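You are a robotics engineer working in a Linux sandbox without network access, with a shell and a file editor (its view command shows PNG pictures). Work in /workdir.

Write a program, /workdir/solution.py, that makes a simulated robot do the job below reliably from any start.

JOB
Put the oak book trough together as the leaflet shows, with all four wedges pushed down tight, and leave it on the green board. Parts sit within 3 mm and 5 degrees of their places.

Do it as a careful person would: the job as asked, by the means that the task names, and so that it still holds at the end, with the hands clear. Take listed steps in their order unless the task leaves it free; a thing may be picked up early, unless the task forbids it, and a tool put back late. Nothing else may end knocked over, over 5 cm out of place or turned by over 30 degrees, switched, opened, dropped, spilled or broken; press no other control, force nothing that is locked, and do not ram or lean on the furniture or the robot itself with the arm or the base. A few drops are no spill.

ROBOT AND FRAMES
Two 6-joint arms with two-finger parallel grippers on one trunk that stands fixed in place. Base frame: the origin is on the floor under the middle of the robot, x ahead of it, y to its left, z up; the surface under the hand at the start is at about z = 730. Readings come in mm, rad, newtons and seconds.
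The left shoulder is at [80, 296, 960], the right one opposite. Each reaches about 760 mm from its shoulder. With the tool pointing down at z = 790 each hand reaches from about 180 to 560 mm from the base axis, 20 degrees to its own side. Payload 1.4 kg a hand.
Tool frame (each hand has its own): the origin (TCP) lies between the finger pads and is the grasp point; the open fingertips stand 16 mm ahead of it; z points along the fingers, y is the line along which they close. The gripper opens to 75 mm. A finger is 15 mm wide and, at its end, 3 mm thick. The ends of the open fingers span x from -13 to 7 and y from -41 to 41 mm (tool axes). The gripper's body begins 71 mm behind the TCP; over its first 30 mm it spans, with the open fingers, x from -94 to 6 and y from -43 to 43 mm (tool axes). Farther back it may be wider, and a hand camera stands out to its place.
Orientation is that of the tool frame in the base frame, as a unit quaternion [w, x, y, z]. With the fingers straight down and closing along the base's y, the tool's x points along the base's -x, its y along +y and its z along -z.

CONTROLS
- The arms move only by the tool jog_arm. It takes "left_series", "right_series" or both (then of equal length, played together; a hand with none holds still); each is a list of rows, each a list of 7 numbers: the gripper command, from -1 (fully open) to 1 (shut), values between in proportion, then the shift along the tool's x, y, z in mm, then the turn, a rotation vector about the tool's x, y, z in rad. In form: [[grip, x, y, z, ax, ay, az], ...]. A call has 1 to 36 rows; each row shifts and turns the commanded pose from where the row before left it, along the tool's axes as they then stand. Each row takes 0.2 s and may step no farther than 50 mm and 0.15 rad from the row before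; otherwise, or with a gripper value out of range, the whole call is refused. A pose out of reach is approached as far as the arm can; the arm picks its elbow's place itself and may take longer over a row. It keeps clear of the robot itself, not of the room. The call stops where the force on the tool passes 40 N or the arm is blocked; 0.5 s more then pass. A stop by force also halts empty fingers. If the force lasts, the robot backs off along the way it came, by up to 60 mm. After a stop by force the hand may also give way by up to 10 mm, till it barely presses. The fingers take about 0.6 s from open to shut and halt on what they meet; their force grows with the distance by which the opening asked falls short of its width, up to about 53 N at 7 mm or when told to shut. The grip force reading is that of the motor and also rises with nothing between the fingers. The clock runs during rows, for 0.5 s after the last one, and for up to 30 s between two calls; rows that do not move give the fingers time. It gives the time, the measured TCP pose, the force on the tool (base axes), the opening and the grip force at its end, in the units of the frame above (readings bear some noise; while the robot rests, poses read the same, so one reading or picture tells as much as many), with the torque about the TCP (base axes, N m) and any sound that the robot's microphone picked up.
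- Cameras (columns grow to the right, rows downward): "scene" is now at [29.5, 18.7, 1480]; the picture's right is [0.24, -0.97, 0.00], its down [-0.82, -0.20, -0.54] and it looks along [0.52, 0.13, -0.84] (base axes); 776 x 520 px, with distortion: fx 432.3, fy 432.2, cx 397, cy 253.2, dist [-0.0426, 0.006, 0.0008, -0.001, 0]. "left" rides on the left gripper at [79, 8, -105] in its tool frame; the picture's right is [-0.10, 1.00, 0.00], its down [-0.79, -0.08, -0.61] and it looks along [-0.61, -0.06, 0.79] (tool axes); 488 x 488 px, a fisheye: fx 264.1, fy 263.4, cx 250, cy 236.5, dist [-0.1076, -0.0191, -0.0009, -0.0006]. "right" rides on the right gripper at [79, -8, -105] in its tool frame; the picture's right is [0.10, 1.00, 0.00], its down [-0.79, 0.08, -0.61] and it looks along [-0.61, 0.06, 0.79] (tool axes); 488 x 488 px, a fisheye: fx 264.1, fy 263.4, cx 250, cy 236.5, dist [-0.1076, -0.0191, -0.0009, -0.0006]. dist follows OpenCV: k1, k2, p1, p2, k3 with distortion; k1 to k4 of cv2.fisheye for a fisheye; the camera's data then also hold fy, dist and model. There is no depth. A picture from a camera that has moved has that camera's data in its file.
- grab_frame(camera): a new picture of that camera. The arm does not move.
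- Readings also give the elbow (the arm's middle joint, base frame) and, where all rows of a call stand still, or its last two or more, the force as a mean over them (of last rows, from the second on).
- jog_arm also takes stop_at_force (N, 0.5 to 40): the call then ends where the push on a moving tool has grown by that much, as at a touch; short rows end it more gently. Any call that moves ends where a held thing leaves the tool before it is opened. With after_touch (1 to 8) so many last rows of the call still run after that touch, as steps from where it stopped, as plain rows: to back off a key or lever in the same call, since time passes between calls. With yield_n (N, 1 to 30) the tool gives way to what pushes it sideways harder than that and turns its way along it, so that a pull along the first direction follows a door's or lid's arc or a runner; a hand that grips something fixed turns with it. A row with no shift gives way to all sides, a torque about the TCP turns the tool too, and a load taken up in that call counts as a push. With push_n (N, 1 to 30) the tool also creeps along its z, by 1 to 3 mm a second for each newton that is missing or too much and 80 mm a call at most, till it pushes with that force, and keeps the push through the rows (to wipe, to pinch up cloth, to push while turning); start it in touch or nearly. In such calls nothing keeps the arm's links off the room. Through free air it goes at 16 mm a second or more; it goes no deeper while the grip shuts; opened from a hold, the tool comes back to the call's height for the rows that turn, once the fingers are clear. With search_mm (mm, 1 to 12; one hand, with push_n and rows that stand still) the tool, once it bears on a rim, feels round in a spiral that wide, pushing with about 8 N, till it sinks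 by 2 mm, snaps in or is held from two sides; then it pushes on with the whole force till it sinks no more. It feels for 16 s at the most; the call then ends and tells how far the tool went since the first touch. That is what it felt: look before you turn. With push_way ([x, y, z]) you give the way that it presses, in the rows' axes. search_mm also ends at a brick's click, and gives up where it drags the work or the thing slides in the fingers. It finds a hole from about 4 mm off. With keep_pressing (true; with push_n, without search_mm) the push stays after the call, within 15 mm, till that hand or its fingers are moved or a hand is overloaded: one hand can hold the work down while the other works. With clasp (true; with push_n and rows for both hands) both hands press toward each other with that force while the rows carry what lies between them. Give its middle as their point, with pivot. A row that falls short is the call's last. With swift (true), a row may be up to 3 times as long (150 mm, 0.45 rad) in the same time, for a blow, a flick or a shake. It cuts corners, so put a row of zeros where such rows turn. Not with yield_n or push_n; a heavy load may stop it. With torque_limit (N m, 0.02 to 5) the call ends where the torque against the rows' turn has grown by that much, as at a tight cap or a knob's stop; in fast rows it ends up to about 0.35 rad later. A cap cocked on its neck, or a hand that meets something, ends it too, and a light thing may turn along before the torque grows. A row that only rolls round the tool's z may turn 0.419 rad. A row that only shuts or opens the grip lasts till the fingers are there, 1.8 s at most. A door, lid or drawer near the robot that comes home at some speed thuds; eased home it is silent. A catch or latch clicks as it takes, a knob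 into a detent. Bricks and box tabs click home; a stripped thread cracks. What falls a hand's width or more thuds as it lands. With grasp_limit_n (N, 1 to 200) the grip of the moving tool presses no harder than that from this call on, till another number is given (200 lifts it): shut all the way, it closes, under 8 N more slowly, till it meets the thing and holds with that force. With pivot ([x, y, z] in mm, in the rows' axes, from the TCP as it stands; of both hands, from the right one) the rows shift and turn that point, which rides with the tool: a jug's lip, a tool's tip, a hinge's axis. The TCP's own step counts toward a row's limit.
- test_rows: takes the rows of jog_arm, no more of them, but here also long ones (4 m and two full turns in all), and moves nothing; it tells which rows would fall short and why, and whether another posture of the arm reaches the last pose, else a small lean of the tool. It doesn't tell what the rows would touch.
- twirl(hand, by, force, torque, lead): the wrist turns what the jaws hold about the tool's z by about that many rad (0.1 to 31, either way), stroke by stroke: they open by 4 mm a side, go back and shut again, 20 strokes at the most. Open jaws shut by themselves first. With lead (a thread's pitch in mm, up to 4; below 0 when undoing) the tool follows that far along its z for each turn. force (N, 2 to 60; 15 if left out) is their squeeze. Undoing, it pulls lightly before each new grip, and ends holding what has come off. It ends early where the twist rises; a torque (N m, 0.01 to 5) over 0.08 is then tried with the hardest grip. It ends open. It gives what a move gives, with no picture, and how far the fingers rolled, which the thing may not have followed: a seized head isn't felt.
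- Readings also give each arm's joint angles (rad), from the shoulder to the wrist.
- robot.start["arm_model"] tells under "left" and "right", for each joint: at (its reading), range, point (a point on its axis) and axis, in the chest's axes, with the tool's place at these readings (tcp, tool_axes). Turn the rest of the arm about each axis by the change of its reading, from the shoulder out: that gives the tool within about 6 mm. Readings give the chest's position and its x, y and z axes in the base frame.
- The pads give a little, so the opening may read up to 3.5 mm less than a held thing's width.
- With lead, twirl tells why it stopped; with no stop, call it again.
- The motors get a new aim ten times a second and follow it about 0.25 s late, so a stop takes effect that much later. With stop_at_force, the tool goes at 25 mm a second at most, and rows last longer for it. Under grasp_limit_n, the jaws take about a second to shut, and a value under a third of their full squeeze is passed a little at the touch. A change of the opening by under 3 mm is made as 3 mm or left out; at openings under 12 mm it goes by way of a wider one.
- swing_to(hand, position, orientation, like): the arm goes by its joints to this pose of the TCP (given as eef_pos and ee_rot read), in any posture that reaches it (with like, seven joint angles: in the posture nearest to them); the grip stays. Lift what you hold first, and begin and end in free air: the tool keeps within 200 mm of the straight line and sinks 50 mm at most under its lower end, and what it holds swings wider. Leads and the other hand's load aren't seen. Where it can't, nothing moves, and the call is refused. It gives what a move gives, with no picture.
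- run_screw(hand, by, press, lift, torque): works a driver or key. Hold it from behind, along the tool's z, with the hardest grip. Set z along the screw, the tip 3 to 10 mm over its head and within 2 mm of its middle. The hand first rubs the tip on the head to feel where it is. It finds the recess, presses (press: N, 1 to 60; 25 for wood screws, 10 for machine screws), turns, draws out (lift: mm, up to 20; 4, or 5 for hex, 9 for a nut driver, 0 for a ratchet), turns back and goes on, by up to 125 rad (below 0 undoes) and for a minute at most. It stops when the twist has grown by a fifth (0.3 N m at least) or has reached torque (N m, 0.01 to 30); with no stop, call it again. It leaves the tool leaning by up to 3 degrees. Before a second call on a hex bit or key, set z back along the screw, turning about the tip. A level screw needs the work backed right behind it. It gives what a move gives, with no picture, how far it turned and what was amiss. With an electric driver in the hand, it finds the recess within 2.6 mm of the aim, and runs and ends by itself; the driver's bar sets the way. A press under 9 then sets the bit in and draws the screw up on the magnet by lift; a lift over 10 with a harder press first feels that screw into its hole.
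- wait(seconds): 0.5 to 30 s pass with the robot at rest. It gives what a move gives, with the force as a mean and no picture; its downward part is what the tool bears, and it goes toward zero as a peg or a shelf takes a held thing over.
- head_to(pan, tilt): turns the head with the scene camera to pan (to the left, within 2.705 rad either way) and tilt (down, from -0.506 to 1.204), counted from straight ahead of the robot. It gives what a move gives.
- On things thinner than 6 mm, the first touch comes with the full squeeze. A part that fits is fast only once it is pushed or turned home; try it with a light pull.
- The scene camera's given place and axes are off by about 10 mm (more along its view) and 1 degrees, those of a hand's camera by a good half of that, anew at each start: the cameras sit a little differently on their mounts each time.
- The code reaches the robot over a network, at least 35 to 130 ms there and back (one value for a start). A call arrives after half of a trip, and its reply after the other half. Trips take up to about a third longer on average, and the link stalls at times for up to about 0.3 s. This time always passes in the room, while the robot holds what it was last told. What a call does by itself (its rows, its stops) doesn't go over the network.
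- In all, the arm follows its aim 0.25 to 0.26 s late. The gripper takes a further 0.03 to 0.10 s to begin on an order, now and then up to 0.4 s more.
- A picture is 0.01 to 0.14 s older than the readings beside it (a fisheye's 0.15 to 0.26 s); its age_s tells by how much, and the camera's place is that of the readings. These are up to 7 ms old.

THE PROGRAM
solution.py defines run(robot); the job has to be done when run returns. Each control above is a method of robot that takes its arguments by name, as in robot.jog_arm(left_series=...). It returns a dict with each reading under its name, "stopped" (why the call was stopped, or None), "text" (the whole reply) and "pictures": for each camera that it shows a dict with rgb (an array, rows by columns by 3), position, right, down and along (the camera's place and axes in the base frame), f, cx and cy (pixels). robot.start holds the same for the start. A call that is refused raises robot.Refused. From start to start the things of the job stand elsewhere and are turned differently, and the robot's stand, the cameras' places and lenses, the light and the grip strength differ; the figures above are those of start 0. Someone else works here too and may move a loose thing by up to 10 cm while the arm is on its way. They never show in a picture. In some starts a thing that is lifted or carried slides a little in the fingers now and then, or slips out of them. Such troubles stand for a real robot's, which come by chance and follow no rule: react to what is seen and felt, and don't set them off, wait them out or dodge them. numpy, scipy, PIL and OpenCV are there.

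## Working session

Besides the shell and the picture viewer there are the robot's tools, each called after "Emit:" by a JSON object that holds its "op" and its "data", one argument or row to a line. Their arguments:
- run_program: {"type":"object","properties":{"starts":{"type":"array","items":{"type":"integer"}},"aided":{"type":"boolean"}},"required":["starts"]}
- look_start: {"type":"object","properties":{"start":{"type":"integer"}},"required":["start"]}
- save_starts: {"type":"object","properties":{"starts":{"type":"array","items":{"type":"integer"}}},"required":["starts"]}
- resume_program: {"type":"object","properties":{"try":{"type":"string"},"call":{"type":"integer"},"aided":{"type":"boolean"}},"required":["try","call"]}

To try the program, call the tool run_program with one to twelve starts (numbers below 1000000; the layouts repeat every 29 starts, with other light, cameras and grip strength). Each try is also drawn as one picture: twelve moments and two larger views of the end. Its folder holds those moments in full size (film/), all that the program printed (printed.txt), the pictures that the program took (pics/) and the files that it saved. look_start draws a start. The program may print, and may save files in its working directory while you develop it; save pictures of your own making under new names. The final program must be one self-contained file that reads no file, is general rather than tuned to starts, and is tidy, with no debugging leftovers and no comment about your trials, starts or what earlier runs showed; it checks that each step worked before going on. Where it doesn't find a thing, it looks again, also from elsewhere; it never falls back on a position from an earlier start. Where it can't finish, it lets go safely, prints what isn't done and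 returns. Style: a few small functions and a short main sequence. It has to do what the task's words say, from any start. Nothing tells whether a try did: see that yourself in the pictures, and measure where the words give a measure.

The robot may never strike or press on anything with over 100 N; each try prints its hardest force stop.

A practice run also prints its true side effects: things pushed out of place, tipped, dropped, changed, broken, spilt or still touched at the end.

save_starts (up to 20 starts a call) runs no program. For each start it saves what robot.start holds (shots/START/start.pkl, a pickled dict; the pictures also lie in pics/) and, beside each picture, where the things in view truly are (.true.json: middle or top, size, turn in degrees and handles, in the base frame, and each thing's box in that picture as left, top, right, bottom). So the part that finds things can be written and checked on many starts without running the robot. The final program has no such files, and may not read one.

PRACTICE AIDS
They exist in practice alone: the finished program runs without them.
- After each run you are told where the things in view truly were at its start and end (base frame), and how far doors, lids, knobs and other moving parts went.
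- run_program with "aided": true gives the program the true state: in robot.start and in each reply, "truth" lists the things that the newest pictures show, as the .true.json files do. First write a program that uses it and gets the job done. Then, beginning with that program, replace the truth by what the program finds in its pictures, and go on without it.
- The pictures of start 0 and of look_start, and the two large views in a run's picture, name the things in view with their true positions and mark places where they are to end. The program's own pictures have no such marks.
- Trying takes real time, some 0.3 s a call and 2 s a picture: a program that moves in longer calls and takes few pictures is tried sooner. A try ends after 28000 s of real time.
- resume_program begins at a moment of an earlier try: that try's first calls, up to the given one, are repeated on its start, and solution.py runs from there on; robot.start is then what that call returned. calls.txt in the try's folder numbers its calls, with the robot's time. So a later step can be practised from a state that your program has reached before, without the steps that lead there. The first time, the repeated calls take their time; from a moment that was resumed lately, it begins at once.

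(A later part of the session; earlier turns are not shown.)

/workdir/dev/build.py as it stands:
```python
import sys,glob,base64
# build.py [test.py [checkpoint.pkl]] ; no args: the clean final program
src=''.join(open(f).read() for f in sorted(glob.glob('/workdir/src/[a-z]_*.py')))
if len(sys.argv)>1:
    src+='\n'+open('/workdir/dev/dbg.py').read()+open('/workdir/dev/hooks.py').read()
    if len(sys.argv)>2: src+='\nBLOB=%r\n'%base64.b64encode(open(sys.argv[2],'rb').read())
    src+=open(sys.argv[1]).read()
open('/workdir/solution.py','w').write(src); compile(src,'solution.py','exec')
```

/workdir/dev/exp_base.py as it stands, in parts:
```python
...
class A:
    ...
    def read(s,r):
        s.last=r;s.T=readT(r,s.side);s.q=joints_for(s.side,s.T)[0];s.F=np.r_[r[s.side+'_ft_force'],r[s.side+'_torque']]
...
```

```bash
cd /workdir; cat src/f_bench.py src/f_find.py src/g_move.py
```

```text
# ---------------------------------------------------------------- the bench: what is where

# For each kind of joined part: the point that it turns about, how far it may stray between two looks, and its limits (mm, degrees).
TENON_PLAY = (0.2, 1, 0.2, 1, 0.3, 1), (-0.3, -48, -0.3, -4, -2, -4), (0.3, 0, 0.3, 4, 2, 4)
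PLAY = {"shelf": ((0, 119, 0), *TENON_PLAY), "rail": ((0, 119, 0), *TENON_PLAY), "end": ((-21, 0, 39), *TENON_PLAY),
        "wedge": ((0, 0, 30), (0.3, 0.5, 1.5, 1.5, 0.7, 1), (-0.4, -2, -3, -12, -2, -3), (0.4, 2, 35, 12, 2, 3))}


def misfit(part, target, point=(0, 0, 0)):
    """How far a point of the part is from where the target pose has it, and its turn in degrees, in the target's axes."""
    off = inv(target) @ part.T
    return np.r_[apply(off, point) - point, np.degrees(rotvec(off))]


def sunk(bar, end, side):
    """How far the bar's tenon on that side (1: left) reaches into or through the end."""
    return END_HALF + side * apply(inv(end.T) @ bar.T, (0, side * TIP, 0))[1]


class Bench:
    """The robot's hands and cameras, the board and the parts."""

    def __init__(self, robot):
        self.robot = robot
        self.left, self.right = self.hands = Hand(robot, "left"), Hand(robot, "right")
        self.head = Thing("head", camera_pose(robot.start["pictures"]["scene"]))
        self.head.attach(None, 0.5, 0.05)
        self.head.camera = Thing("scene", self.head.T, parent=self.head)
        self.board = Thing("board", shift(z=BOARD_Z), SHAPES["board"])
        self.parts = [Thing(name, np.eye(4), SHAPES[name]) for name in ("shelf", "rail", "end", "end", "block")]
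        self.shelf, self.rail, *self.ends, self.block = self.parts
        self.bars = self.shelf, self.rail
        self.wedges = [Thing("wedge", shift(x, 0, 5), SHAPES["wedge"]) for x in POCKETS]
        self.parts += self.wedges
        self.joints = {wedge: (self.block, wedge.T) for wedge in self.wedges}
        self.tight, self.views, self.block_home = [], [], None
        self.relink()

    def other(self, hand):
        return self.right if hand is self.left else self.left

    def seats(self, part):
        """Where a part can be joined: each host with the part's pose in its axes."""
        if part in self.wedges:
            return [(self.block, shift(x, 0, 5)) for x in POCKETS] + [(bar, slot_of(bar.name, s)) for bar in self.bars for s in (1, -1)]
        if part is self.ends[1]:
            return [(self.shelf, inv(seat_of("shelf")) @ seat_of("end"))]
        return [(self.ends[0], seat_of(part.name))] if part in self.bars else []

    def wedge_in(self, bar, side):
        return next((w for w in self.wedges if self.host(w) is bar and self.joints[w][1][1, 3] * side > 0), None)

    def host(self, part):
        return self.joints.get(part, [None])[0]

    def short_of_home(self, part):
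        """The part's misfit at its joint."""
        host, seat = self.joints[part]
        return misfit(part, host.T @ seat, PLAY[part.name][0])

    def view(self, camera):
        return View(self.robot.grab_frame(camera=camera.name)["pictures"][camera.name], camera)

    def blockers(self):
        return [t for hand in self.hands for t in (hand.palm, *hand.fingers.values())]

    def relink(self):
        """Hangs each part on what bears it: a hand, a part that it is joined to, or the board."""
        loads = {hand.load: hand for hand in self.hands if hand.load}
        for part in self.parts:
            part.attach(None, 0, 0)
        hung = list(loads)
        for root in list(loads) + self.parts:
            if root in loads:
                root.attach(loads[root], (1.5, 0.4, 1.5), (0.7, 1.5, 0.7), loads[root].T)
            elif root in hung:
                continue
            else:
                root.rest()
                hung.append(root)
            chain = [] if root in self.wedges else [root]
            for near in chain:
                for part, (host, seat) in self.joints.items():
                    far = {part: host, host: part}.get(near)
                    if far and far not in hung:
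                        point, stray, *limits = PLAY[part.name]
                        frame = host.T @ seat @ pose(point)
                        off = self.short_of_home(part).clip(*limits)
                        motion = frame @ pose(off[:3], np.radians(off[3:])) @ inv(part.T @ pose(point))
                        far.place((motion if far is part else inv(motion)) @ far.T)
                        far.attach(near, stray[:3], stray[3:], frame)
                        hung.append(far)
                        chain.append(far)

    def look(self, *eyes):
        """Takes pictures with these hands or the head, and brings their poses and those of the parts in line with them."""
        views = self.views = [self.view(eye.camera) for eye in eyes]
        self.relink()
        movers = [t for t in (*self.hands, self.head) if t in eyes or any(child in self.parts for child in t.children)]
        free = sorted(movers + self.parts, key=lambda t: len(t.lineage()))

        def explain(start, scale=1, reaches=FINE, stray=None):
            for thing, (T, *_) in start.items():
                thing.place(T)
            if stray:
                others = [p for p in self.parts if p not in stray.family()]
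                fit(views, [p for p in self.parts if p not in others], {stray: stray.freedom(8)}, others + self.blockers(), COARSE + FINE)
            share = fit(views, [self.board] + self.parts, {t: t.freedom(scale) for t in free}, self.blockers(), reaches)
            return share, {t: (t.T, t.found, t.in_view) for t in free}
        before = {t: (t.T,) for t in free}
        share, best = explain(before)
        if share < 0.85:
            share, best = max((share, best), explain(before, 2.5, COARSE + FINE), key=lambda r: r[0])
        for part in free:
            if best[part][2] > 30 and best[part][1] < 0.85:
                other_share, other = explain(best, 1, FINE[2:], part)
                if other[part][1] > best[part][1] + 0.05 and other_share > share and other[part][2] > 0.7 * best[part][2]:
                    share, best = other_share, other
        for thing, (T, thing.found, thing.in_view) in best.items():
            thing.place(T)
        for hand in self.hands:
            if hand in movers:
                hand.learn(hand in eyes and share > 0.8 and not hand.load)
        return share


# ---------------------------------------------------------------- finding things with no first guess

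LIES = {
    "shelf": [shift(z=9), shift(z=29) @ spin(Y, 90)],
    "rail": [shift(z=22), shift(z=9) @ spin(Y, 90)],
    "end": [np.eye(4), pose((0, 65, 9), X * np.pi / 2), pose((0, -65, 9), -X * np.pi / 2)],
    "block": [np.eye(4)],
    "wedge": [pose((-32, 0, 3.8), Y * np.pi / 2), *(shift(0, 32 * s, 4.8) @ spin(X, 86.8 * s) for s in (1, -1))],
}


def flat(T):
    """The pose on the board under pose T, with the same heading."""
    return shift(*T[:2, 3], BOARD_Z) @ spin(Z, heading(T))


def plane_map(view, colour, centre, blockers):
    """How well each spot on the board's plane, 2 mm apart, shows a material; what is known to hide it counts as not."""
    corner = np.array([centre[0] - 400, centre[1] - 700, BOARD_Z])
    spots = corner + 2.0 * np.stack([*np.mgrid[:400, :700], np.zeros((400, 700))], -1)
    pixels, inside = view.project(spots)
    like = (likeness(view.sample(pixels), colour) * inside).astype(np.float32)
    eye = view.camera.at
    for thing in blockers:
        for corners in thing.shape.pieces:
            points = apply(thing.T, corners)
            if points[:, 2].max() < eye[2] - 10:
                shadow = eye + (points - eye) * ((eye[2] - BOARD_Z) / (eye[2] - points[:, 2:]))
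                cv2.fillConvexPoly(like, cv2.convexHull(((shadow - corner)[:, 1::-1] / 2).round().astype(np.int32)), 0)
    return cv2.GaussianBlur(like, (0, 0), 0.8), corner


def guesses(view, part, lie, like, corner, region):
    """The likeliest poses of a part that lies in the given way, by its outline in a plane map."""
    shape, eye = part.shape, view.camera.at
    some, middle = slice(None, None, max(1, len(shape.points) // 110)), apply(lie, shape.corners.mean(0))

    def at(points, values=like):
        shadow = eye[:2] + (points[..., :2] - eye[:2]) * ((eye[2] - BOARD_Z) / (eye[2] - points[..., 2:]))
        cells = ((shadow - corner[:2]) / 2 + 0.5).astype(int)
        return values[cells[..., 0].clip(0, like.shape[0] - 1), cells[..., 1].clip(0, like.shape[1] - 1)]
    places = region + [0, 0, middle[2]]
    places = places[(at(places) > 0.5) & (at(places, cv2.blur(like, (61, 61))) < 0.85)]
    results, widest = [], 180 if part.name in ("end", "wedge") else 90
    for yaw in np.arange(-widest, widest, 600 / np.ptp(shape.corners, axis=0).max()):
        T = spin(Z, yaw) @ pose(-middle) @ lie
        likely = places[at(places[:, None] + 0.8 * apply(T, shape.corners[::2])).mean(1) > 0.6]
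        points, a, b = apply(T, shape.points[some]), shape.side_a[some] @ T[:3, :3].T, shape.side_b[some] @ T[:3, :3].T
        outline = ((eye - likely) @ a.T > 0) != ((eye - likely) @ b.T > 0)
        edge = likely[:, None] + points
        score = ((at(edge - 2.5 * (a + b)) - at(edge + 3.5 * (a + b))) * outline).sum(1) / outline.sum(1)
        results += [(score[k], pose(likely[k]) @ T) for k in np.argsort(-score)[:20]]
    best = []
    for _, T in sorted(results, key=lambda r: -r[0])[:200]:
        if len(best) < 4 and all(np.abs(apply(T, shape.corners) - apply(B, shape.corners)).max() > 15 for B in best):
            best.append(T)
    return best


def search(bench, view, part):
    """Looks for a part where it was, in the wedges' seats, and all over the board and round it. Gives whether it was found."""
    known = [p for p in bench.parts if p.found > 0.6 and p not in part.family()] + bench.blockers()
    before = part.T

    def seeds():
        yield before
        if part in bench.wedges:
            places = [host.T @ seat @ shift(z=up) for host, seat in bench.seats(part) for up in (0, 15)]
            yield from (T for T in places if all(norm(w.at - T[:3, 3]) > 19 for w in bench.wedges if w in known))
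        like, corner = plane_map(view, part.shape.colour, bench.board.at, known)
        x, y = (260, 480) if part in bench.wedges else (168, 400)
        region = apply(bench.board.T, box(np.arange(-x, x + 1, 4), np.arange(-y, y + 1, 4), [0]))
        for lie in [inv(flat(before)) @ before] * (part in bench.bars and bool(part.children)) + LIES[part.name]:
            yield from guesses(view, part, lie, like, corner, region)
    part.rest()
    part.found = best_fit([view], [part], part, seeds(), 3, known + part.family()[1:], [(6, 4, 3, 2, 2)], enough=0.9)
    if part.found < 0.7:
        part.place(before)
        part.found = 0
    return part.found > 0


def rejoin(bench):
    """Works out from where the parts are which of them are joined."""
    bench.joints = {}
    for part in bench.parts:
        for host, seat in bench.seats(part):
            point, _, low, high = PLAY[part.name]
            off = misfit(part, host.T @ seat, point)
            if np.abs(off - off.clip(low, high)).max() < 5:
                bench.joints[part] = host, seat
    bench.tight = [w for w in bench.tight if bench.host(w) in bench.bars]
    bench.relink()


def find_board(bench, view):
    like, corner = plane_map(view, "green", (480, 0), [])
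    results = []
    for yaw in range(-30, 31, 2):
        stencil = np.zeros((360, 480), np.float32)
        for grow, value in ((25, -1), (0, 1)):
            corners = apply(spin(Z, yaw), box((-165 - grow, 165 + grow), (-380 - grow, 380 + grow), [0]))
            cv2.fillConvexPoly(stencil, cv2.convexHull((corners[:, 1::-1] / 2 + (240, 180)).astype(np.int32)), value)
        score = cv2.filter2D(like, -1, stencil, borderType=cv2.BORDER_CONSTANT) / (stencil > 0).sum()
        cell = np.unravel_index(score.argmax(), score.shape)
        results.append((score.max(), pose(corner + 2 * np.r_[cell, 0]) @ spin(Z, yaw)))
    score, T = max(results, key=lambda r: r[0])
    bench.board.place(T)
    bench.board.rest()
    freedom = {bench.board: bench.board.freedom(20), bench.head: bench.head.freedom(20)}
    return score > 0.4 and fit([view], [bench.board], freedom, bench.blockers(), (16,) + FINE) > 0.5


def locate_hand(bench, hand):
    """Finds how the camera sits on the gripper from the fingers in its picture, then the hand's true pose from the board and the parts."""
    view = bench.view(hand.camera)
    seeds = [hand.T @ pose(off) @ inv(hand.T) @ hand.camera.T for off in (0 * X, 7 * X, -7 * X, 7 * Z, -7 * Z, 6 * Y, -6 * Y)]
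    if best_fit([view], list(hand.fingers.values()), hand.camera, seeds, 1, [hand.palm], enough=0.92) < 0.6:
        return False
    seeds = [moved(hand.T, np.r_[0, 0, 0, 0.07 * axis]) for axis in (0 * Y, Y, -Y, X, -X, Z, -Z)]
    if best_fit([view], [bench.board] + bench.parts, hand, seeds, 2.5, bench.blockers()) < 0.6:
        return False
    hand.learn(True)
    return True


# ---------------------------------------------------------------- moving about

# Room that is left to the leaflet behind the board and to other things beside it, in the board's axes.
SURROUNDS = Shape([box((190, 600), (-900, 900), (0, 280)), box((100, 600), (-900, -515), (0, 220))], pitch=50)
# The robot's trunk and shoulders, which it will not take its hands near.
TRUNK = Shape([box((-200, 172), (-412, 412), (600, 868))] + [box((-20, 140), (y - 70, y + 70), (600, 985)) for y in (300, -300)], pitch=50)
DETOURS = sorted(box((0, -50, -120), (0, 45, 110), (0, 30, 70, 120, 190)), key=norm)


def clearance(bench, hand, T, opening=None, skip=(), alone=False):
    """The smallest gap (mm) between anything else and the hand with what it carries, at tool pose T."""
    centres, radii = hand.balls(T, hand.opening if opening is None else opening)
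    as_read = links(hand.side, joints_for(hand.side, inv(hand.base) @ T)[0] - hand.offsets)[-1]
    gaps = [(TRUNK.distance(apply(as_read @ inv(T), centres)) - radii).min() - 3]
    parts = [p for p in bench.parts if p not in skip]
    carried = [p for p in parts if p in hand.family()]
    for part in carried:
        points = apply(T @ inv(hand.T) @ part.T, part.shape.points[::7])
        centres, radii = np.vstack([centres, points]), np.r_[radii, np.zeros(len(points))]
    gaps += [(centres[:, 2] - np.where(radii > 0, radii, -12)).min() - BOARD_Z, (SURROUNDS.distance(apply(inv(bench.board.T), centres)) - radii).min()]
    gaps += [(p.shape.distance(apply(inv(p.T), centres)) - radii).min() for p in parts if p not in carried]
    if not alone:
        other = bench.other(hand)
        theirs, their_radii = other.balls(other.T, other.opening)
        gaps.append((cdist(centres, theirs) - radii[:, None] - their_radii).min() - 5)
    return min(gaps)


def ease(bench, hand, poses, opening=None, skip=()):
    """Ratings of the hand's reach and room at these poses: 1 or more is ample, below 0 it cannot be there."""
    yield from (hand.joints(T)[1] / 0.25 for T in poses)
    yield from (clearance(bench, hand, T, opening, skip, True) / 10 for T in poses)


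def choose(options, ratings):
    """The first of the options whose ratings are all ample, else the one whose worst is best; and that rating."""
    best = None, -np.inf
    for option in options:
        worst = 1
        for rating in ratings(option):
            worst = min(worst, rating)
            if worst < best[1] + 0.05:
                break
        else:
            best = option, worst
            if worst > 0.95:
                break
    return best


def detours(hand, T):
    """Joint angles at pose T and round it: nearer to the robot, out to the hand's own side and higher up."""
    around = [hand.joints(pose(offset * (1, hand.sign, 1)) @ T)[0] for offset in DETOURS]
    return around[:1] + [q.clip(LOW + (0.1, 0.1, 0.62, 0.1, 0.1, 0.1), HIGH - 0.1) for q in around[1:]]


def leg(hand, start, end):
    """Joint angles from one posture to another, a row's step apart."""
    change = gap(hand.pose_at(start), hand.pose_at(end))
    count = int(max(norm(change[:3]) / 25, norm(change[3:]) / 0.11, np.abs(end - start).max() / 0.1) + 0.99)
    return list(np.linspace(start, end, count + 1)[1:])


def travel(bench, hand, goal):
    """Takes the hand to a pose by the shortest way that is free."""
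    if hand.joints(goal)[1] < 0:
        raise Trouble(f"the {hand.name} cannot reach its place")
    ends = [(P[:3, 3], clearance(bench, hand, P)) for P in (hand.T, goal)]
    least = min(5, *(room for _, room in ends)) - 3
    stops = detours(hand, hand.T) + detours(hand, goal)
    places, last = np.array([hand.pose_at(q)[:3, 3] for q in stops]), len(DETOURS)

    def rate(i, j):
        path = [stops[i]] + leg(hand, stops[i], stops[j])
        halves = [q for a, b in zip(path, path[1:]) for q in ((a + b) / 2, b)]
        for P in map(hand.pose_at, halves[2::5] + halves):
            wanted = min(20, *(room + 0.3 * norm(P[:3, 3] - at) - 2 for at, room in ends))
            yield (clearance(bench, hand, P) - least) / (wanted - least)
    worst = functools.cache(lambda i, j: min(rate(i, j), default=1))
    routes = sorted(([0, i, last + j, last] for i in range(last) for j in range(last)), key=lambda r: norm(np.diff(places[r], axis=0), axis=1).sum())
    route, rating = choose(routes, lambda r: itertools.chain([worst(*r[:2]), worst(*r[2:])], rate(*r[1:3])))
    if rating < 0:
        raise Trouble(f"the {hand.name} has no free way")
    hand.follow([q for i, j in zip(route, route[1:]) for q in leg(hand, stops[i], stops[j])] or [hand.q])


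def make_way(bench, hand, goal):
    """Moves the hand aside where the other hand, with its load, would come too near it at that goal."""
    other = bench.other(hand)
    now = other.T

    def ratings(q):
        for T in (goal, now):
            other.place(T)
            room = clearance(bench, hand, hand.pose_at(q))
            other.place(now)
            yield room / 20
    if min(ratings(hand.q)) < 1:
        travel(bench, hand, hand.pose_at(choose(detours(hand, hand.T), ratings)[0]))


def park(bench, hand):
    travel(bench, hand, shift(290, 440 * hand.sign, 1000) @ tool(-45 * hand.sign, 25))


def viewpoints(bench):
    """Pictures of the board: from the head, then from each empty hand held over it."""
    yield bench.view(bench.head.camera)
    for y, hand in itertools.product((200, 0), bench.hands):
        if not hand.load:
            places = [bench.board.T @ shift(x, hand.sign * (y - nearer), 190) @ tool(0, -10) for nearer in (0, 70, -70, -140, 140) for x in (0, -60, -120)]
            place, rating = choose(places, lambda T: ease(bench, hand, [T]))
            if rating > 0.3:
                travel(bench, hand, place)
                bench.look(hand)
                yield bench.views[0]
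                park(bench, hand)


def find_again(bench, lost):
    """Finds the lost parts, and any others that are not where they were thought to be."""
    for view in viewpoints(bench):
        bench.relink()
        loose = sorted((p for p in bench.parts if p.lineage()[-1] in bench.parts), key=lambda p: len(p.lineage()))
        fit([view], loose, {p: p.freedom(2) for p in loose}, bench.blockers() + [p for p in bench.parts if p not in loose], FINE[2:])
        doubted = [p for p in loose if p in lost or (p.found < 0.75 and p.in_view > 25 and not view.fisheye)]
        for part in doubted:
            part.found = 0
        lost = [p for p in doubted if not search(bench, view, p)]
        if not lost:
            return rejoin(bench)
    raise Trouble(f"the {lost[0].name} was not found", lost[0])


def survey(bench):
    """Finds the board, the parts and the hands."""
    for hand in bench.hands:
        hand.glide(shift(z=1000 - hand.at[2]) @ hand.T, 25)
        bench.board.place(shift(450, 50, BOARD_Z))
        park(bench, hand)
    for pan, tilt in ((None, None), (0, 1.0), (0.4, 1.0), (-0.4, 1.0)):
        if tilt:
            bench.robot.head_to(pan=pan, tilt=tilt)
            bench.head.place(camera_pose(bench.robot.grab_frame(camera="scene")["pictures"]["scene"]))
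        view = bench.view(bench.head.camera)
        if find_board(bench, view):
            break
    else:
        raise Trouble("the green board was not found")
    lost = [p for p in (*bench.bars, *bench.ends, bench.block) if not search(bench, view, p)]
    things = [bench.board] + bench.parts
    fit([view], things, {t: t.freedom(2) for t in things} | {bench.head: bench.head.freedom(20)}, bench.blockers(), FINE[2:])
    for hand in bench.hands:
        for yaw in (45, 25, 60):
            if locate_hand(bench, hand):
                break
            travel(bench, hand, shift(310, 380 * hand.sign, 980) @ tool(-yaw * hand.sign, 10))
        else:
            raise Trouble(f"the {hand.name}'s camera does not make out the board")
    if lost:
        find_again(bench, lost)
    bench.ends.sort(key=lambda end: -end.at[1])
```

```bash
cd /workdir; cat src/h_grip.py src/i_join.py
```

```text
# ---------------------------------------------------------------- taking, carrying and letting go

# Each part's width between fingers that close along its x, y or z, and the room left on either side as they come and go.
WIDTHS = {"shelf": (58, 0, 18), "rail": (18, 0, 44), "end": (0, 18, 0), "block": (0, 44, 0), "wedge": (7.6, 12.3, 0)}
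ROOM = {"shelf": 8.5, "rail": 11, "end": 14, "block": 12, "wedge": 7}


def width_at(part, grasp):
    return WIDTHS[part.name][np.abs(grasp[:3, 1]).argmax()]


def opening_for(part, grasp):
    return width_at(part, grasp) + 2 * ROOM[part.name]


def grasps(hand, part):
    """Tool poses, in the part's axes, in which the hand can hold it as it lies."""
    up = part.T[2, :3]
    if part.name == "end":
        return [shift(-18, 0, 98) @ tool(0, pitch) for pitch in (35, 20, 50)] * bool(up[2] > 0.7)
    if part.name == "block":
        return [shift(-55, 0, 24) @ tool(0, pitch) for pitch in (30, 15, 45)]
    if part.name == "wedge":
        across = np.cross(up, Z) / norm(np.cross(up, Z))
        lying = pose((0, 0, 22), np.column_stack([np.cross(across, up), across, up]))
        return [lying @ shift(z=12.5) @ tool(yaw, pitch) for pitch in (0, 20, -20) for yaw in (0, 180)]
    return [spin(Y, 0 if up[2] > 0.7 else -90) @ shift(0, hand.sign * y, 9) @ tool(-90 * hand.sign, pitch) for y in (25, 50) for pitch in (28, 40, 15)]


def best_grasp(bench, hand, part, T):
    """The easiest grasp on the part, were it at pose T, and its rating."""
    def ratings(grasp):
        return ease(bench, hand, [T @ grasp @ shift(z=-back) for back in (0, 30, 65)], opening_for(part, grasp), part.family())
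    return choose(grasps(hand, part), ratings)


def off_by(hand, T):
    miss = gap(hand.T, T)
    return norm(np.r_[miss[:3], 50 * miss[3:]])


def gauge(bench, wedge):
    """How far a wedge stands above its seat in the last picture. Mainly its ends show that, so several depths are tried."""
    up = bench.short_of_home(wedge)[2]
    seeds = [wedge.T @ shift(z=height - up) for height in (up, 0, 3, 6, 10, 15, 21, 28)]
    others = [p for p in bench.parts if p is not wedge] + bench.blockers()
    wedge.found = best_fit(bench.views, [wedge], wedge, seeds, 2, others, [FINE[2:]], enough=0.97)
    return bench.short_of_home(wedge)[2]


def come_near(bench, hand, part, grasp):
    """Brings the open hand in front of its grasp on a part, and makes sure of the part from there."""
    for _ in range(3):
        travel(bench, hand, part.T @ grasp @ shift(z=-65))
        hand.set_opening(opening_for(part, grasp))
        bench.look(hand)
        if part in bench.wedges and bench.host(part) in bench.bars:
            gauge(bench, part)
        elif part.found < 0.75 and not part.parent:
            search(bench, bench.views[0], part)
        if part.found > 0.5 and off_by(hand, part.T @ grasp @ shift(z=-65)) < 22:
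            return
    raise Trouble(f"the {part.name} is not where it was", part)


def take(bench, hand, part, grasp):
    """Closes the hand on a part; `grasp` is the tool's pose in the part's axes."""
    come_near(bench, hand, part, grasp)
    within = 1 if part.name == "wedge" else 1.6
    for back in (25, 0, 0, 0):
        goal, seen_at = part.T @ grasp @ shift(z=-back), part.at
        if off_by(hand, goal) < 1.5 * within:
            break
        if off_by(hand, goal) > 12:
            hand.glide(goal @ shift(z=-3))
        hand.settle(goal, 3 if back else within)
        bench.look(hand)
        if norm(part.at - seen_at) > 12 or (part.found < 0.5 and (back or part not in bench.wedges)):
            raise Trouble(f"the {part.name} has moved", part)
    hand.set_opening(0)
    hand.width = width_at(part, grasp)
    if abs(hand.opening + 1 - hand.width) > 3:
        raise Trouble(f"the {hand.name} missed the {part.name}", part)
    hand.load, hand.standing, part.handled = part, True, True
    bench.relink()


def carry_to(hand, T):
    """The tool pose that brings the hand's load to pose T."""
    return T @ inv(hand.load.T) @ hand.T


def check_hold(hand):
    part = hand.load
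    if hand.opening < hand.width - 4.5 or part.found < 0.4:
        raise Trouble(f"the {hand.name} has lost the {part.name}", part)


def lift(bench, hand, mm):
    hand.standing = False
    hand.glide(shift(z=mm) @ hand.T, 8)
    bench.look(hand)
    check_hold(hand)


def release(bench, hand):
    """Opens the hand and draws it back."""
    part, hand.load = hand.load, None
    hand.follow([hand.q])
    hand.set_opening(hand.width + 2 * ROOM[part.name])
    bench.relink()
    hand.glide(hand.T @ shift(z=-45))
    bench.look(hand)


def corners_of(bench, part, T):
    """The corners of a part and of what hangs on it, were it at pose T."""
    return np.vstack([apply(T @ inv(part.T) @ p.T, p.shape.corners) for p in part.family() if p in bench.parts])


def resting(bench, part, T):
    """Pose T, tipped about its x axis till a bar that sticks out of it touches the board too."""
    if bench.shelf not in part.family()[1:] or bench.ends[1] in part.family():
        return T
    edge = T @ shift(y=-END_HALF)
    _, y, z = apply(inv(edge), corners_of(bench, part, T)).T
    return edge @ pose(turn=X * np.min(z[y < -100] / -y[y < -100])) @ inv(edge) @ T


def on_board(bench, points):
    return (np.abs(apply(inv(bench.board.T), points)[:, :2]) < (162, 375)).all()


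def spots(bench, part, yaws):
    """Places on the board for a part: where it is, then the others from the nearest on."""
    places = [bench.board.T @ shift(x, y) @ spin(Z, yaw) for x in range(-90, 91, 15) for y in range(-340, 261, 20) for yaw in yaws]
    places.sort(key=lambda T: norm(T[:2, 3] - part.at[:2]) + 3 * abs(heading(inv(flat(part.T)) @ T)))
    return [T for T in [flat(part.T)] + places if on_board(bench, corners_of(bench, part, T))]


def stand(bench, hand, T):
    """Sets the load on the board at pose T and keeps hold of it."""
    if not hand.standing or norm(hand.load.at - T[:3, 3]) > 5:
        if hand.standing:
            lift(bench, hand, 8)
        travel(bench, hand, shift(z=7) @ carry_to(hand, T))
        bench.look(hand)
        check_hold(hand)
        hand.glide(shift(z=1) @ carry_to(hand, T), 3)
        hand.standing = True
    hand.glide(carry_to(hand, T), 3)
    bench.look(hand)


def put_down(bench, hand, T):
    stand(bench, hand, T)
    if bench.shelf in hand.load.family()[1:]:
        stand(bench, hand, resting(bench, hand.load, flat(hand.load.T)))
    release(bench, hand)


def fetch(bench, hand, part):
    """Takes a part; the other hand first brings it nearer where this one cannot reach it."""
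    if hand.load is part:
        return
    helper, lie = bench.other(hand), inv(flat(part.T)) @ part.T
    if best_grasp(bench, hand, part, part.T)[1] < 0.4 < best_grasp(bench, helper, part, part.T)[1]:
        if helper.load:
            set_aside(bench, helper)
        take(bench, helper, part, best_grasp(bench, helper, part, part.T)[0])

        def ratings(T):
            yield from ease(bench, helper, [carry_to(helper, T)], helper.opening + 17)
            yield 1.3 * best_grasp(bench, hand, part, T)[1]
        yaws = range(0, 360, 45) if part in bench.wedges else (0, -12, -24)
        put_down(bench, helper, choose([T @ lie for T in spots(bench, part, yaws)], ratings)[0])
        park(bench, helper)
    grasp, rating = best_grasp(bench, hand, part, part.T)
    if rating < -0.3:
        raise Trouble(f"the {hand.name} cannot get at the {part.name}")
    take(bench, hand, part, grasp)


def set_aside(bench, hand):
    """Puts the hand's load down on the nearest free place."""
    part = hand.load
    if not hand.standing:
        lie = min(LIES[part.name], key=lambda L: (L @ inv(part.T) @ hand.T)[2, 2])
        places = [resting(bench, part, T @ lie) for T in spots(bench, part, range(0, 360, 45) if part in bench.wedges else (0, -20, 20))]
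        stand(bench, hand, choose(places, lambda T: ease(bench, hand, [carry_to(hand, T), carry_to(hand, T) @ shift(z=-45)], hand.opening + 20))[0])
    if bench.shelf in part.family()[1:]:
        stand(bench, hand, resting(bench, part, flat(part.T)))
    release(bench, hand)


# ---------------------------------------------------------------- tenons into mortises

# How far off a nose may be before it is led in (mm, degrees).
TENON_AIM, WEDGE_AIM = (0.9, 3.5, 0.9, 2, 1.3, 2), (0.6, 1.2, 3, 3, 2.5, 2.5)


def feed(bench, hand, target, nose, axis, within, eyes):
    """Leads the nose of the hand's load into its hole. `target(depth)` is the load's pose that many mm in, along its axis."""
    part = hand.load

    def aim(T, tries):
        hand.settle(carry_to(hand, T), 0.8 * within[0], apply(part.T, nose), part.T[:3, :3] @ axis, 50 if part.name == "end" else 22, tries)

    def miss_at(depth, aside):
        bench.look(*eyes)
        check_hold(hand)
        miss = misfit(part, target(depth) @ aside, nose)
        if norm(miss[:3]) > 40:
            raise Trouble(f"the hole for the {part.name} is not where it was")
        return miss
    for aside in (shift(x=k * within[0]) for k in (0, 0, 2, -2, 4, -4)):
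        for _ in range(5):
            miss = miss_at(-2.5, aside)
            if (np.abs(miss) < within).all():
                break
            if norm(miss[:3]) > 8:
                hand.glide(carry_to(hand, target(-7)), 4)
            aim(target(-2.5) @ aside, 6)
        lead = hand.lead.copy()
        for depth, tries in ((-0.5, 3), (3, 2), (7, 2), (10, 2)):
            aim(target(depth) @ aside, tries)
        hand.lead = lead
        hand.glide(carry_to(hand, target(10) @ aside), 2)
        miss = miss_at(0, np.eye(4))[:3]
        if miss @ axis > 3.5 and norm(np.cross(miss, axis)) < 5:
            return
        hand.glide(carry_to(hand, target(-7)), 3)
    hand.glide(carry_to(hand, target(-25)), 5)
    raise Trouble(f"the {part.name} does not enter")


def tipped(T, degrees):
    """An end at pose T, tipped about the outer edge of its feet."""
    return T @ shift(y=END_HALF) @ spin(X, degrees) @ shift(y=-END_HALF)


def bring_together(bench, part):
    """With the part in the right hand and the left end in the left, takes both to where they can be joined and wedged."""
    (left, right), end = bench.hands, bench.ends[0]
    work = [p for p in bench.parts if p in end.family()]

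    def held(T):
        return tipped(T, -3.5) if part.name == "end" else resting(bench, end, T)

    def approach(T):
        way = [(0, 0), (0, 18 + ENTRY), (0, 40 + ENTRY)] + [(50, 40 + ENTRY), (100, 40 + ENTRY)] * (part.name == "rail")
        return [carry_to(right, held(T) @ seat_of(part.name) @ shift(-x, -y)) for x, y in way]

    def ratings(T):
        yield 1 if on_board(bench, apply(T @ seat_of(part.name), part.shape.corners)) else -1
        if part.name == "end":
            for hand, kind in itertools.product(bench.hands, MORTISE):
                yield from ease(bench, hand, wedge_poses(T @ seat_of(kind), kind, hand.sign), 22, work + [part])
        else:
            yield from (max(r, 0.6) for r in ease(bench, left, wedge_poses(T @ spin(X, 6) @ seat_of(part.name), part.name, 1), 22, work + [part]))
        yield from ease(bench, right, approach(T), skip=work)
        yield from ease(bench, left, [carry_to(left, held(T))], skip=[part])
    site, rating = choose(spots(bench, end, (0, -10, 10, -20)), ratings)
    if rating < 0:
        raise Trouble(f"there is no room to put the {part.name} on")
    make_way(bench, right, carry_to(left, held(site)))
    stand(bench, left, held(site))
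    travel(bench, right, approach(flat(end.T))[1])


def start_bar(bench, bar):
    """Starts the shelf's or the rail's tenon in the left end."""
    right, eyes = bench.right, (*bench.hands, bench.head)

    def target(depth):
        return bench.ends[0].T @ seat_of(bar.name) @ shift(y=depth - ENTRY)
    bench.look(*eyes)
    right.glide(carry_to(right, target(-10)))
    feed(bench, right, target, (0, TIP, 0), Y, TENON_AIM, eyes)


def level(bench):
    """The left hand tips the left end till the bars' free tips stand a little higher than in the finished trough."""
    left, end = bench.left, bench.ends[0]
    for _ in range(5):
        bench.look(*bench.hands, bench.head)
        low = min(apply(bar.T, (0, -TIP, 0))[2] - BOARD_Z - MORTISE[bar.name][1] for bar in bench.bars)
        if 3 < low < 16:
            return
        tilt = np.degrees(end.T[2, 1] + (low - 9) / 283)
        left.settle(carry_to(left, tipped(flat(end.T), tilt)), 2.5, end.at, turn=283, tries=4)


def start_end(bench, end):
    """Starts the right end on both tenons: held aslant, it takes up the one that hangs lower first."""
    right, host = bench.right, bench.ends[0]

    def slanted(bar, depth, alone):
        (x, z), other = MORTISE[bar.name], bench.bars[bar is bench.shelf]
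        way = seat_of(other.name)[:3, 3] - seat_of(bar.name)[:3, 3]
        lead = -10 if alone else np.clip(8 - depth, 0, 13)
        mouth = pose(apply(bar.T, (0, depth - TIP, 0)), host.T[:3, :3])
        return mouth @ pose(turn=np.cross(way, Y) * lead / (way @ way)) @ shift(-x, -END_HALF, -z)
    level(bench)
    for _ in range(5):
        out = [bar for bar in bench.bars if sunk(bar, end, -1) < 3]
        if not out:
            return
        bar = min(out, key=lambda b: misfit(b, host.T @ seat_of(b.name), (0, -TIP, 0))[2])
        target = functools.partial(slanted, bar, alone=len(out) == 2)
        if len(out) == 2:
            right.glide(carry_to(right, target(-9)), 6)
        feed(bench, right, target, (MORTISE[bar.name][0], END_HALF, MORTISE[bar.name][1]), Y, TENON_AIM, (*bench.hands, bench.head))
    raise Trouble("the right end does not take up both tenons")


def shortfall(bench, part):
    """How far a bar or the right end is from its shoulders."""
    if part in bench.bars:
        return ENTRY - sunk(part, bench.ends[0], 1)
    return ENTRY - min(sunk(bar, part, -1) for bar in bench.bars)


def join(bench, part):
    """Puts the shelf, the rail or the right end onto what the left hand holds by the left end."""
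    (left, right), end = bench.hands, bench.ends[0]
    fetch(bench, right, part)
    if part not in bench.joints and right.standing:
        lift(bench, right, 8 if part.name == "end" else 25)
    fetch(bench, left, end)
    pushes = [3, 7, 11, 15]
    if part not in bench.joints:
        bring_together(bench, part)
        (start_bar if part in bench.bars else start_end)(bench, part)
        bench.joints[part] = bench.seats(part)[0]
        pushes.insert(0, -24)
    for beyond in pushes:
        right.glide(carry_to(right, end.T @ seat_of(part.name) @ shift(y=beyond)), 5)
        bench.look(left, right)
        check_hold(right)
        if shortfall(bench, part) < 0.8:
            break
    if part in bench.bars:
        return release(bench, right)
    bench.tight.clear()
    left.glide(carry_to(left, flat(end.T)), 3)
    right.glide(carry_to(right, flat(part.T) @ shift(y=3, z=-2)), 3)
    release(bench, right)
    release(bench, left)
```

```bash
cd /workdir; cat src/j_wedge.py src/z_main.py src/c_see.py
```

```text
# ---------------------------------------------------------------- wedges

LOW_GRASP = shift(0, -7, 42.5) @ tool(-90, -45)
HEAD_GRASP = {side: shift(0, 11 * side, 66) @ tool(-90 * side, 45) for side in (1, -1)}


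def wedge_poses(T, kind, side):
    """The tool poses that it takes to wedge a bar that lies at pose T."""
    tight = T @ slot_of(kind, side) @ HEAD_GRASP[side]
    return [T @ slot_of(kind, side, -20) @ shift(y=25 * side) @ HEAD_GRASP[side], tight, tight @ shift(z=-65)]


def move_block(bench, T):
    fetch(bench, bench.right, bench.block)
    put_down(bench, bench.right, T)


def draw_wedge(bench):
    """The right hand draws the nearest wedge from the block; it first turns the block its way where it has to."""
    right, block = bench.right, bench.block
    wedges = sorted((w for w in bench.wedges if bench.host(w) is block), key=lambda w: w.at[0])
    holds = [LOW_GRASP if side > 0 else HEAD_GRASP[side] for side in (1, -1) for bar in bench.bars if not bench.wedge_in(bar, side)]

    def ratings(T):
        for wedge, grasp in zip(wedges, holds):
            P = T @ inv(block.T) @ wedge.T @ grasp
            yield from ease(bench, right, [P, P @ shift(z=-65), shift(z=40) @ P], 22, block.family())
    if min(ratings(block.T)) < 0.5:
        fetch(bench, right, block)
        if bench.block_home is None:
            bench.block_home = flat(block.T)
        place, _ = choose(spots(bench, block, (-8, -16, -24, -35, 0)),
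                          lambda T: itertools.chain(ratings(T), ease(bench, right, [carry_to(right, T) @ shift(z=-back) for back in (0, 33)], 68)))
        move_block(bench, place)
    take(bench, right, wedges[0], holds[0])
    del bench.joints[wedges[0]]
    lift(bench, right, 40)


def lay_by(bench, bar):
    """The left hand lays the work down where it can get at the bar's left slot."""
    left, end = bench.left, bench.ends[0]

    def ratings(T):
        return ease(bench, left, wedge_poses(T @ inv(end.T) @ bar.T, bar.name, 1), 22, end.lineage()[-1].family())
    if left.load is end or min(ratings(end.T)) < 0.2:
        fetch(bench, left, end)
        place, _ = choose(spots(bench, end, (0, 10, 20)), lambda T: itertools.chain(
            (1.5 * r for r in ratings(resting(bench, end, T))), ease(bench, left, [carry_to(left, resting(bench, end, T))])))
        put_down(bench, left, place)


def hand_over(bench, giver, taker):
    """The taker gets the wedge by its head, from whichever side the giver leaves free."""
    wedge, grasp = giver.load, HEAD_GRASP[taker.sign]
    holds = [spin(Z, turn) @ inv(wedge.T) @ giver.T for turn in (0, 180)]
    places = [(bench.board.T @ shift(x, y, z) @ spin(Z, yaw), hold) for yaw in (0, 20, -20, 50, -50, 90, -90) for z in (70, 110, 160)
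              for hold in holds if hold[:3, 2] @ grasp[:3, 2] < 0.4
              for x in (-40, 0, -80, 40, -130) for y in (-100, -60, -140, -20, -180, 20, 60, -220)]

    def ratings(option):
        T, hold = option
        yield from ease(bench, giver, [T @ hold, T @ hold @ shift(z=-45)])
        yield from ease(bench, taker, [T @ grasp, T @ grasp @ shift(z=-65)], 22, [wedge])
    (place, hold), _ = choose(places, ratings)
    wedge.place(giver.T @ inv(hold))
    make_way(bench, taker, place @ hold)
    travel(bench, giver, place @ hold)
    bench.look(giver)
    check_hold(giver)
    take(bench, taker, wedge, grasp)
    taker.standing = False
    release(bench, giver)


def supply_wedge(bench, hand, bar):
    """Gets a wedge into the hand, held by its head: one that is already loose, else one from the block."""
    giver = bench.other(hand)
    if hand.load in bench.wedges and off_by(hand, hand.load.T @ HEAD_GRASP[hand.sign]) > 15:
        set_aside(bench, hand)
    loose = [w for w in bench.wedges if w not in bench.joints]
    if not loose:
        draw_wedge(bench)
    elif not any(h.load in loose for h in bench.hands):
        fetch(bench, giver, loose[0])
        lift(bench, giver, 40)
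    if hand.load not in bench.wedges:
        if hand is bench.left:
            lay_by(bench, bar)
        hand_over(bench, giver, hand)


def start_wedge(bench, hand, bar):
    """Starts the wedge that the hand holds into the bar's slot on its side."""
    side = hand.sign

    def target(depth):
        return bar.T @ slot_of(bar.name, side, depth, ENTRY - sunk(bar, bench.ends[side < 0], side))
    make_way(bench, bench.other(hand), carry_to(hand, target(-20)))
    travel(bench, hand, carry_to(hand, target(-20) @ shift(y=25 * side)))
    bench.look(hand)
    hand.glide(carry_to(hand, target(-10) @ shift(y=4 * side)), 6)
    feed(bench, hand, target, (0, 0, 0), -Z, WEDGE_AIM, [hand])
    bench.joints[hand.load] = bar, slot_of(bar.name, side)
    hand.glide(carry_to(hand, target(27)), 3)
    bench.look(hand)


def drive(bench, hand, bar):
    """Pushes the held wedge down its slot, leaning a little toward the trough so as not to tip it."""
    wedge = hand.load
    for newtons in (7, 13, 18):
        hand.glide(carry_to(hand, bar.T @ slot_of(bar.name, hand.sign)), 3)
        hand.push(apply(wedge.T, (0, 0, 58)), newtons * flat(bar.T)[:3, :3] @ (0, -0.14 * hand.sign, -1))
        bench.look(hand)
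        check_hold(hand)
        if newtons > 10 and bench.short_of_home(wedge)[2] < 0.7:
            break


def fasten(bench, hand, bar):
    """Wedges the bar tight on the hand's side."""
    wedge = bench.wedge_in(bar, hand.sign)
    if wedge:
        if hand.load:
            set_aside(bench, hand)
        take(bench, hand, wedge, HEAD_GRASP[hand.sign])
    else:
        supply_wedge(bench, hand, bar)
        wedge = hand.load
        start_wedge(bench, hand, bar)
    drive(bench, hand, bar)
    release(bench, hand)
    if gauge(bench, wedge) < 2:
        bench.tight.append(wedge)


# ---------------------------------------------------------------- the job


def open_steps(bench):
    """What is still to do, in the leaflet's order: words, function and arguments."""
    (left, right), (shelf, rail), right_end = bench.hands, bench.bars, bench.ends[1]
    order = [(shelf, None), (shelf, left), (rail, None), (rail, left), (right_end, None), (shelf, right), (rail, right)]
    if right_end in bench.joints:  # the left wedges work loose while the bars hang on them, so they get a second push
        order.sort(key=lambda step: step[1] is left)
    for part, hand in order:
        if hand and bench.wedge_in(part, hand.sign) not in bench.tight:
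            yield f"wedging the {part.name} on the {hand.side}", fasten, hand, part
        elif not hand and (part not in bench.joints or shortfall(bench, part) > 3.5):
            yield f"putting the {part.name} on", join, part
    home = bench.block_home
    if home is not None and (norm(bench.block.at - home[:3, 3]) > 25 or abs(heading(inv(home) @ bench.block.T)) > 18):
        yield "putting the wedge block back", move_block, home


def get_clear(bench, hand, keep):
    """Takes a hand away from the work. It keeps what it holds only if told to, and only in free air."""
    if hand.load and hand.opening < hand.width - 4.5:
        hand.load = None
        bench.relink()
    if hand.load in bench.joints:
        release(bench, hand)
    elif hand.load and (hand.standing or not keep):
        set_aside(bench, hand)
    elif not hand.load and clearance(bench, hand, hand.T) < 25:
        hand.set_opening(hand.opening + 14)
        hand.glide(hand.T @ shift(z=-40))
    park(bench, hand)


def recover(bench, lost, afresh):
    """Clears the view and finds again what is not where it was thought to be."""
    for hand in sorted(bench.hands, key=lambda h: bool(h.load)):
        get_clear(bench, hand, not afresh and hand.load not in lost)
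    find_again(bench, lost)


def assemble(bench):
    """Does the open steps one after the other, and takes stock after any trouble."""
    tries, lost, troubled = collections.Counter(), [], False
    while steps := list(open_steps(bench)):
        words, step, *arguments = steps[0]
        tries[words] += 1
        if tries[words] > 6:
            raise Trouble(f"{words} fails again and again")
        try:
            if troubled:
                recover(bench, lost, tries[words] > 3)
                lost, troubled = [], False
                tries[words] -= 1
            else:
                step(bench, *arguments)
        except Trouble as trouble:
            print(f"While {words}: {trouble}")
            lost, troubled = lost + [trouble.part] * bool(trouble.part), True


def run(robot):
    bench = Bench(robot)
    try:
        survey(bench)
        assemble(bench)
    except (Trouble, robot.Refused) as trouble:
        print("Stopped:", trouble)
    for hand in (bench.right, bench.left):
        try:
            get_clear(bench, hand, keep=False)
        except (Trouble, robot.Refused):
            hand.set_opening(75)
    print("Not done: " + "; ".join(words) if (words := [s[0] for s in open_steps(bench)]) else "The trough is together and wedged.")


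# ---------------------------------------------------------------- seeing

COARSE, FINE = (36, 24), (16, 10, 6, 4, 2.5, 2)


class Thing:
    """Something with a pose: a part, a hand or a camera. It moves with its parent."""

    def __init__(self, name, T, shape=None, parent=None):
        self.name, self.T, self.shape = name, T, shape
        self.parent, self.children = None, []
        self.found, self.in_view, self.handled = 0.0, 0, False
        self.attach(parent, 0, 0)

    def attach(self, parent, mm, degrees, frame=None):
        """From now on it rides on the parent, and may stray by so much along and about the frame's axes, else the base's."""
        if self.parent:
            self.parent.children.remove(self)
        if parent:
            parent.children.append(self)
        self.parent, self.slack = parent, np.r_[np.ones(3) * mm, np.ones(3) * np.radians(degrees)]
        self.pivot = None if frame is None else inv(self.T) @ frame

    def rest(self):
        give = 0.4 * self.handled
        self.attach(None, (1.5, 1.5, give), (give, give, 1))

    def freedom(self, scale=1.0):
        frame = pose(self.at) if self.pivot is None else self.T @ self.pivot
        return lever(self.at - frame[:3, 3]) @ np.kron(np.eye(2), frame[:3, :3]) * self.slack * scale

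    def place(self, T):
        motion = T @ inv(self.T)
        for child in self.children:
            child.place(motion @ child.T)
        self.T = pose(T[:3, 3], rotvec(T))

    def lineage(self):
        return [self] + (self.parent.lineage() if self.parent else [])

    def family(self):
        return [self] + [t for child in self.children for t in child.family()]

    @property
    def at(self):
        return self.T[:3, 3]


def camera_pose(picture):
    T = pose(picture["position"], np.column_stack([picture[k] for k in ("right", "down", "along")]))
    return pose(T[:3, 3], rotvec(T))


class View:
    """A picture with its camera."""

    def __init__(self, picture, camera):
        self.lens, self.camera = picture, camera
        self.fisheye = picture["model"] == "fisheye"
        self.rgb = cv2.GaussianBlur(picture["rgb"].astype(np.float32), (0, 0), 0.6)
        if self.fisheye:
            grey = np.median(self.rgb[400:470, 215:285].reshape(-1, 3), axis=0) + 6
            self.rgb *= np.float32(grey[1] / grey) ** 0.8

    def project(self, points):
        """Pixels of base-frame points, and whether they fall inside the picture."""
        x, y, z = np.moveaxis(apply(inv(self.camera.T), points), -1, 0)
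        k, lens = self.lens["dist"], self.lens
        r = np.hypot(x, y) + 1e-9
        angle = np.arctan2(r, z)
        if self.fisheye:
            scale = angle * np.polyval([k[3], k[2], k[1], k[0], 1], angle ** 2) / r
            u, v = x * scale, y * scale
        else:
            x, y = x / np.maximum(z, 1), y / np.maximum(z, 1)
            r2 = x * x + y * y
            scale = np.polyval([k[4], k[1], k[0], 1], r2)
            u = x * scale + 2 * k[2] * x * y + k[3] * (r2 + 2 * x * x)
            v = y * scale + 2 * k[3] * x * y + k[2] * (r2 + 2 * y * y)
        u, v = lens["cx"] + lens["f"] * u, lens["cy"] + lens["fy"] * v
        rows, columns = self.rgb.shape[:2]
        inside = (angle < 1.03) & (u > 4) & (v > 4) & (u < columns - 5) & (v < rows - 5)
        return np.stack([u, v], -1), inside

    def sample(self, pixels):
        flat = pixels.reshape(len(pixels), -1, 2).astype(np.float32)
        return cv2.remap(self.rgb, flat, None, cv2.INTER_CUBIC, borderMode=cv2.BORDER_REPLICATE).reshape(pixels.shape[:-1] + (3,)).clip(0)


def likeness(rgb, colour):
    """0 to 1: how well pixels go with a material."""
    red, green, blue = np.moveaxis(np.log(rgb + 6), -1, 0)

    def above(value, level, width):
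        return 0.5 + 0.5 * np.tanh((value - level) / width)
    if colour == "green":
        return above(green - red, 0.07, 0.07)
    if colour == "oak":
        depth = np.clip((5.75 - green) / 0.75, 0.4, 1)  # bright light washes the colour out
        return above((red - green) / depth, 0.0, 0.07) * above((red - blue) / depth, 0.25, 0.15)
    if colour == "pale":
        return above(red - green, -0.04, 0.05) * above(red, 4.2, 0.3)
    if colour == "dark":
        return above(red - green, 0.1, 0.1) * above(-green, -4.5, 0.3)
    return above(-np.abs(red - blue), -0.3, 0.1) * above(-np.abs(red - green), -0.17, 0.06) * above(-green, -4.7, 0.3)


def visible_edges(view, thing, blockers):
    """Indices of the thing's edge points that the camera sees, and which of them lie on its outline."""
    shape, eye = thing.shape, apply(inv(thing.T), view.camera.at)
    to_eye = eye - shape.points
    distance = norm(to_eye, axis=1)
    a, b = ((side * to_eye).sum(1) / distance for side in (shape.side_a, shape.side_b))
    outline = (np.maximum(a, b) > 0.02) & (np.minimum(a, b) <= 0.02)
    crease = (np.minimum(a, b) > 0.2) & ((shape.side_a * shape.side_b).sum(1) < 0.5)
    points = apply(thing.T, shape.points)
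    length = shape.pitch * view.lens["f"] / distance * norm(np.cross(shape.along, to_eye), axis=1) / distance
    spaced = np.diff(np.floor(np.cumsum(length) / 3), prepend=-1) > 0
    index = np.flatnonzero((outline | crease) & spaced & view.project(points)[1])
    for T, blocker in blockers:
        local = inv(T)
        origin = apply(local, view.camera.at)
        index = index[blocker.first_hit(origin, apply(local, points[index]) - origin) > 1 - 0.6 / distance[index]]
    return index, outline[index]


def match_edges(view, thing, index, outline, reach):
    """For each edge point: where it is, its miss in pixels, the miss's change per mm, and a weight."""
    shape, R = thing.shape, thing.T[:3, :3]
    points = apply(thing.T, shape.points[index])
    pixels = view.project(points)[0]
    rate = np.stack([view.project(points + 0.1 * axis)[0] - pixels for axis in (X, Y, Z)], -1) / 0.1
    along = np.einsum("nij,nj->ni", rate, shape.along[index] @ R.T)
    along /= norm(along, axis=1, keepdims=True) + 1e-9
    out = along[:, ::-1] * [1, -1]
    bulge = np.einsum("nij,nj->ni", rate, (shape.side_a[index] + shape.side_b[index]) @ R.T)
    out *= np.where((out * bulge).sum(1) < 0, -1, 1)[:, None]
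    steps = np.arange(-reach - 2, reach + 2.1, 0.5)
    line = pixels[:, None] + steps[:, None] * out[:, None]
    profile = sum(view.sample(line + s * along[:, None]) for s in (-1.2, 0, 1.2)) / 3
    slope = norm(profile[:, 5:-3] - profile[:, 3:-5], axis=2)
    like = likeness(profile, shape.colour)
    inner, outer = like[:, :-8], like[:, 8:]
    fits = np.where(outline[:, None], inner * (1 - 0.8 * outer), 0.3 * np.minimum(inner, outer))
    contrast = slope / (norm(profile[:, 4:-4], axis=2) + 30)
    peak = np.zeros(slope.shape, bool)
    peak[:, 1:-1] = (slope[:, 1:-1] >= slope[:, :-2]) & (slope[:, 1:-1] > slope[:, 2:])
    quality = peak * fits * np.clip((contrast - 0.02) / 0.08, 0, 1)
    best = (quality * np.sqrt(contrast) * np.exp(-0.5 * (steps[4:-4] / (0.7 * reach)) ** 2)).argmax(1).clip(1, slope.shape[1] - 2)
    n = np.arange(len(best))
    left, mid, right = slope[n, best - 1], slope[n, best], slope[n, best + 1]
    miss = steps[4:-4][best] + 0.25 * (left - right) / np.minimum(left - 2 * mid + right, -1e-6)
    rate = np.einsum("ni,nij->nj", out, rate)
    near = np.hypot(1, 0.25 * norm(rate, axis=1))  # close to the lens, the shape's own errors show
    return points, miss.clip(-reach, reach) / near, rate / near[:, None], quality[n, best]


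def edge_misses(views, things, freedom, blockers, reach):
    """The edge points' misses, how the free motions change them, their weights, and a count of hits for each thing."""
    solid = [(t.T, t.shape) for t in [*things, *blockers]]
    rows, misses, weights, tally = [np.zeros((0, 6 * len(freedom)))], [[]], [[]], {t: np.zeros(2) for t in things}
    for view, thing in itertools.product(views, things):
        index, outline = visible_edges(view, thing, solid)
        if len(index):
            points, miss, rate, weight = match_edges(view, thing, index, outline, reach)
            if view.fisheye == views[0].fisheye:
                tally[thing] += ((weight > 0.05) & (np.abs(miss) < 1.3) & outline).sum(), outline.sum()
            signs = {f: (f in thing.lineage()) - (f in view.camera.lineage()) for f in freedom}
            rows.append(np.hstack([s * np.hstack([rate, np.cross(points - f.at, rate)]) @ freedom[f] for f, s in signs.items()]))
            misses.append(miss)
            weights.append(weight)
    return np.vstack(rows), np.concatenate(misses), np.concatenate(weights), tally


def fit(views, things, freedom, blockers=(), reaches=FINE):
    """Moves the things in `freedom` till the edges agree with the pictures.

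    Notes on each thing how much of its outline is in view and what share of that was found; gives the share over all."""
    free = list(freedom)
    total = np.zeros(6 * len(free))
    for reach in reaches:
        for _ in range(4):
            J, miss, weight, tally = edge_misses(views, things, freedom, blockers, reach)
            step = np.zeros(len(total))
            for scale in reach * np.array([0.8, 0.5, 0.35, 0.25]):
                w = weight / (1 + ((miss - J @ step) / scale) ** 2) ** 2 / (reach / 2) ** 2
                step = np.linalg.solve(J.T @ (J * w[:, None]) + np.eye(len(step)), J.T @ (w * miss) - total)
            total += step
            for f, change in zip(free, step.reshape(-1, 6)):
                f.place(moved(f.T, freedom[f] @ change))
            if np.abs(J @ step).max(initial=0) < reach / 4:
                break
    for thing, (found, seen) in tally.items():
        thing.found, thing.in_view = found / max(seen, 1), seen
    found, seen = sum(tally.values())
    return found / max(seen, 1)


def best_fit(views, things, thing, seeds, scale, blockers, passes=(COARSE, FINE), enough=0.85):
    """Fits one thing from several first guesses and keeps the best."""
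    results = []
    for seed in seeds:
        thing.place(seed)
        shares = [fit(views, things, {thing: thing.freedom(scale)}, blockers, reaches) for reaches in passes]
        results.append((shares[-1] * min(1, sum(t.in_view for t in things) / 12), thing.T))
        if results[-1][0] > enough:
            break
    share, T = max(results, key=lambda r: r[0])
    thing.place(T)
    return share
```

```bash
cd /workdir; python3 dev/build.py /tmp/empty.py; python3 -c "import ast;ast.parse(open('solution.py').read())"; grep -c "DEV HOOKS" solution.py; cp -r src /tmp/src_029
```

```text
1
```

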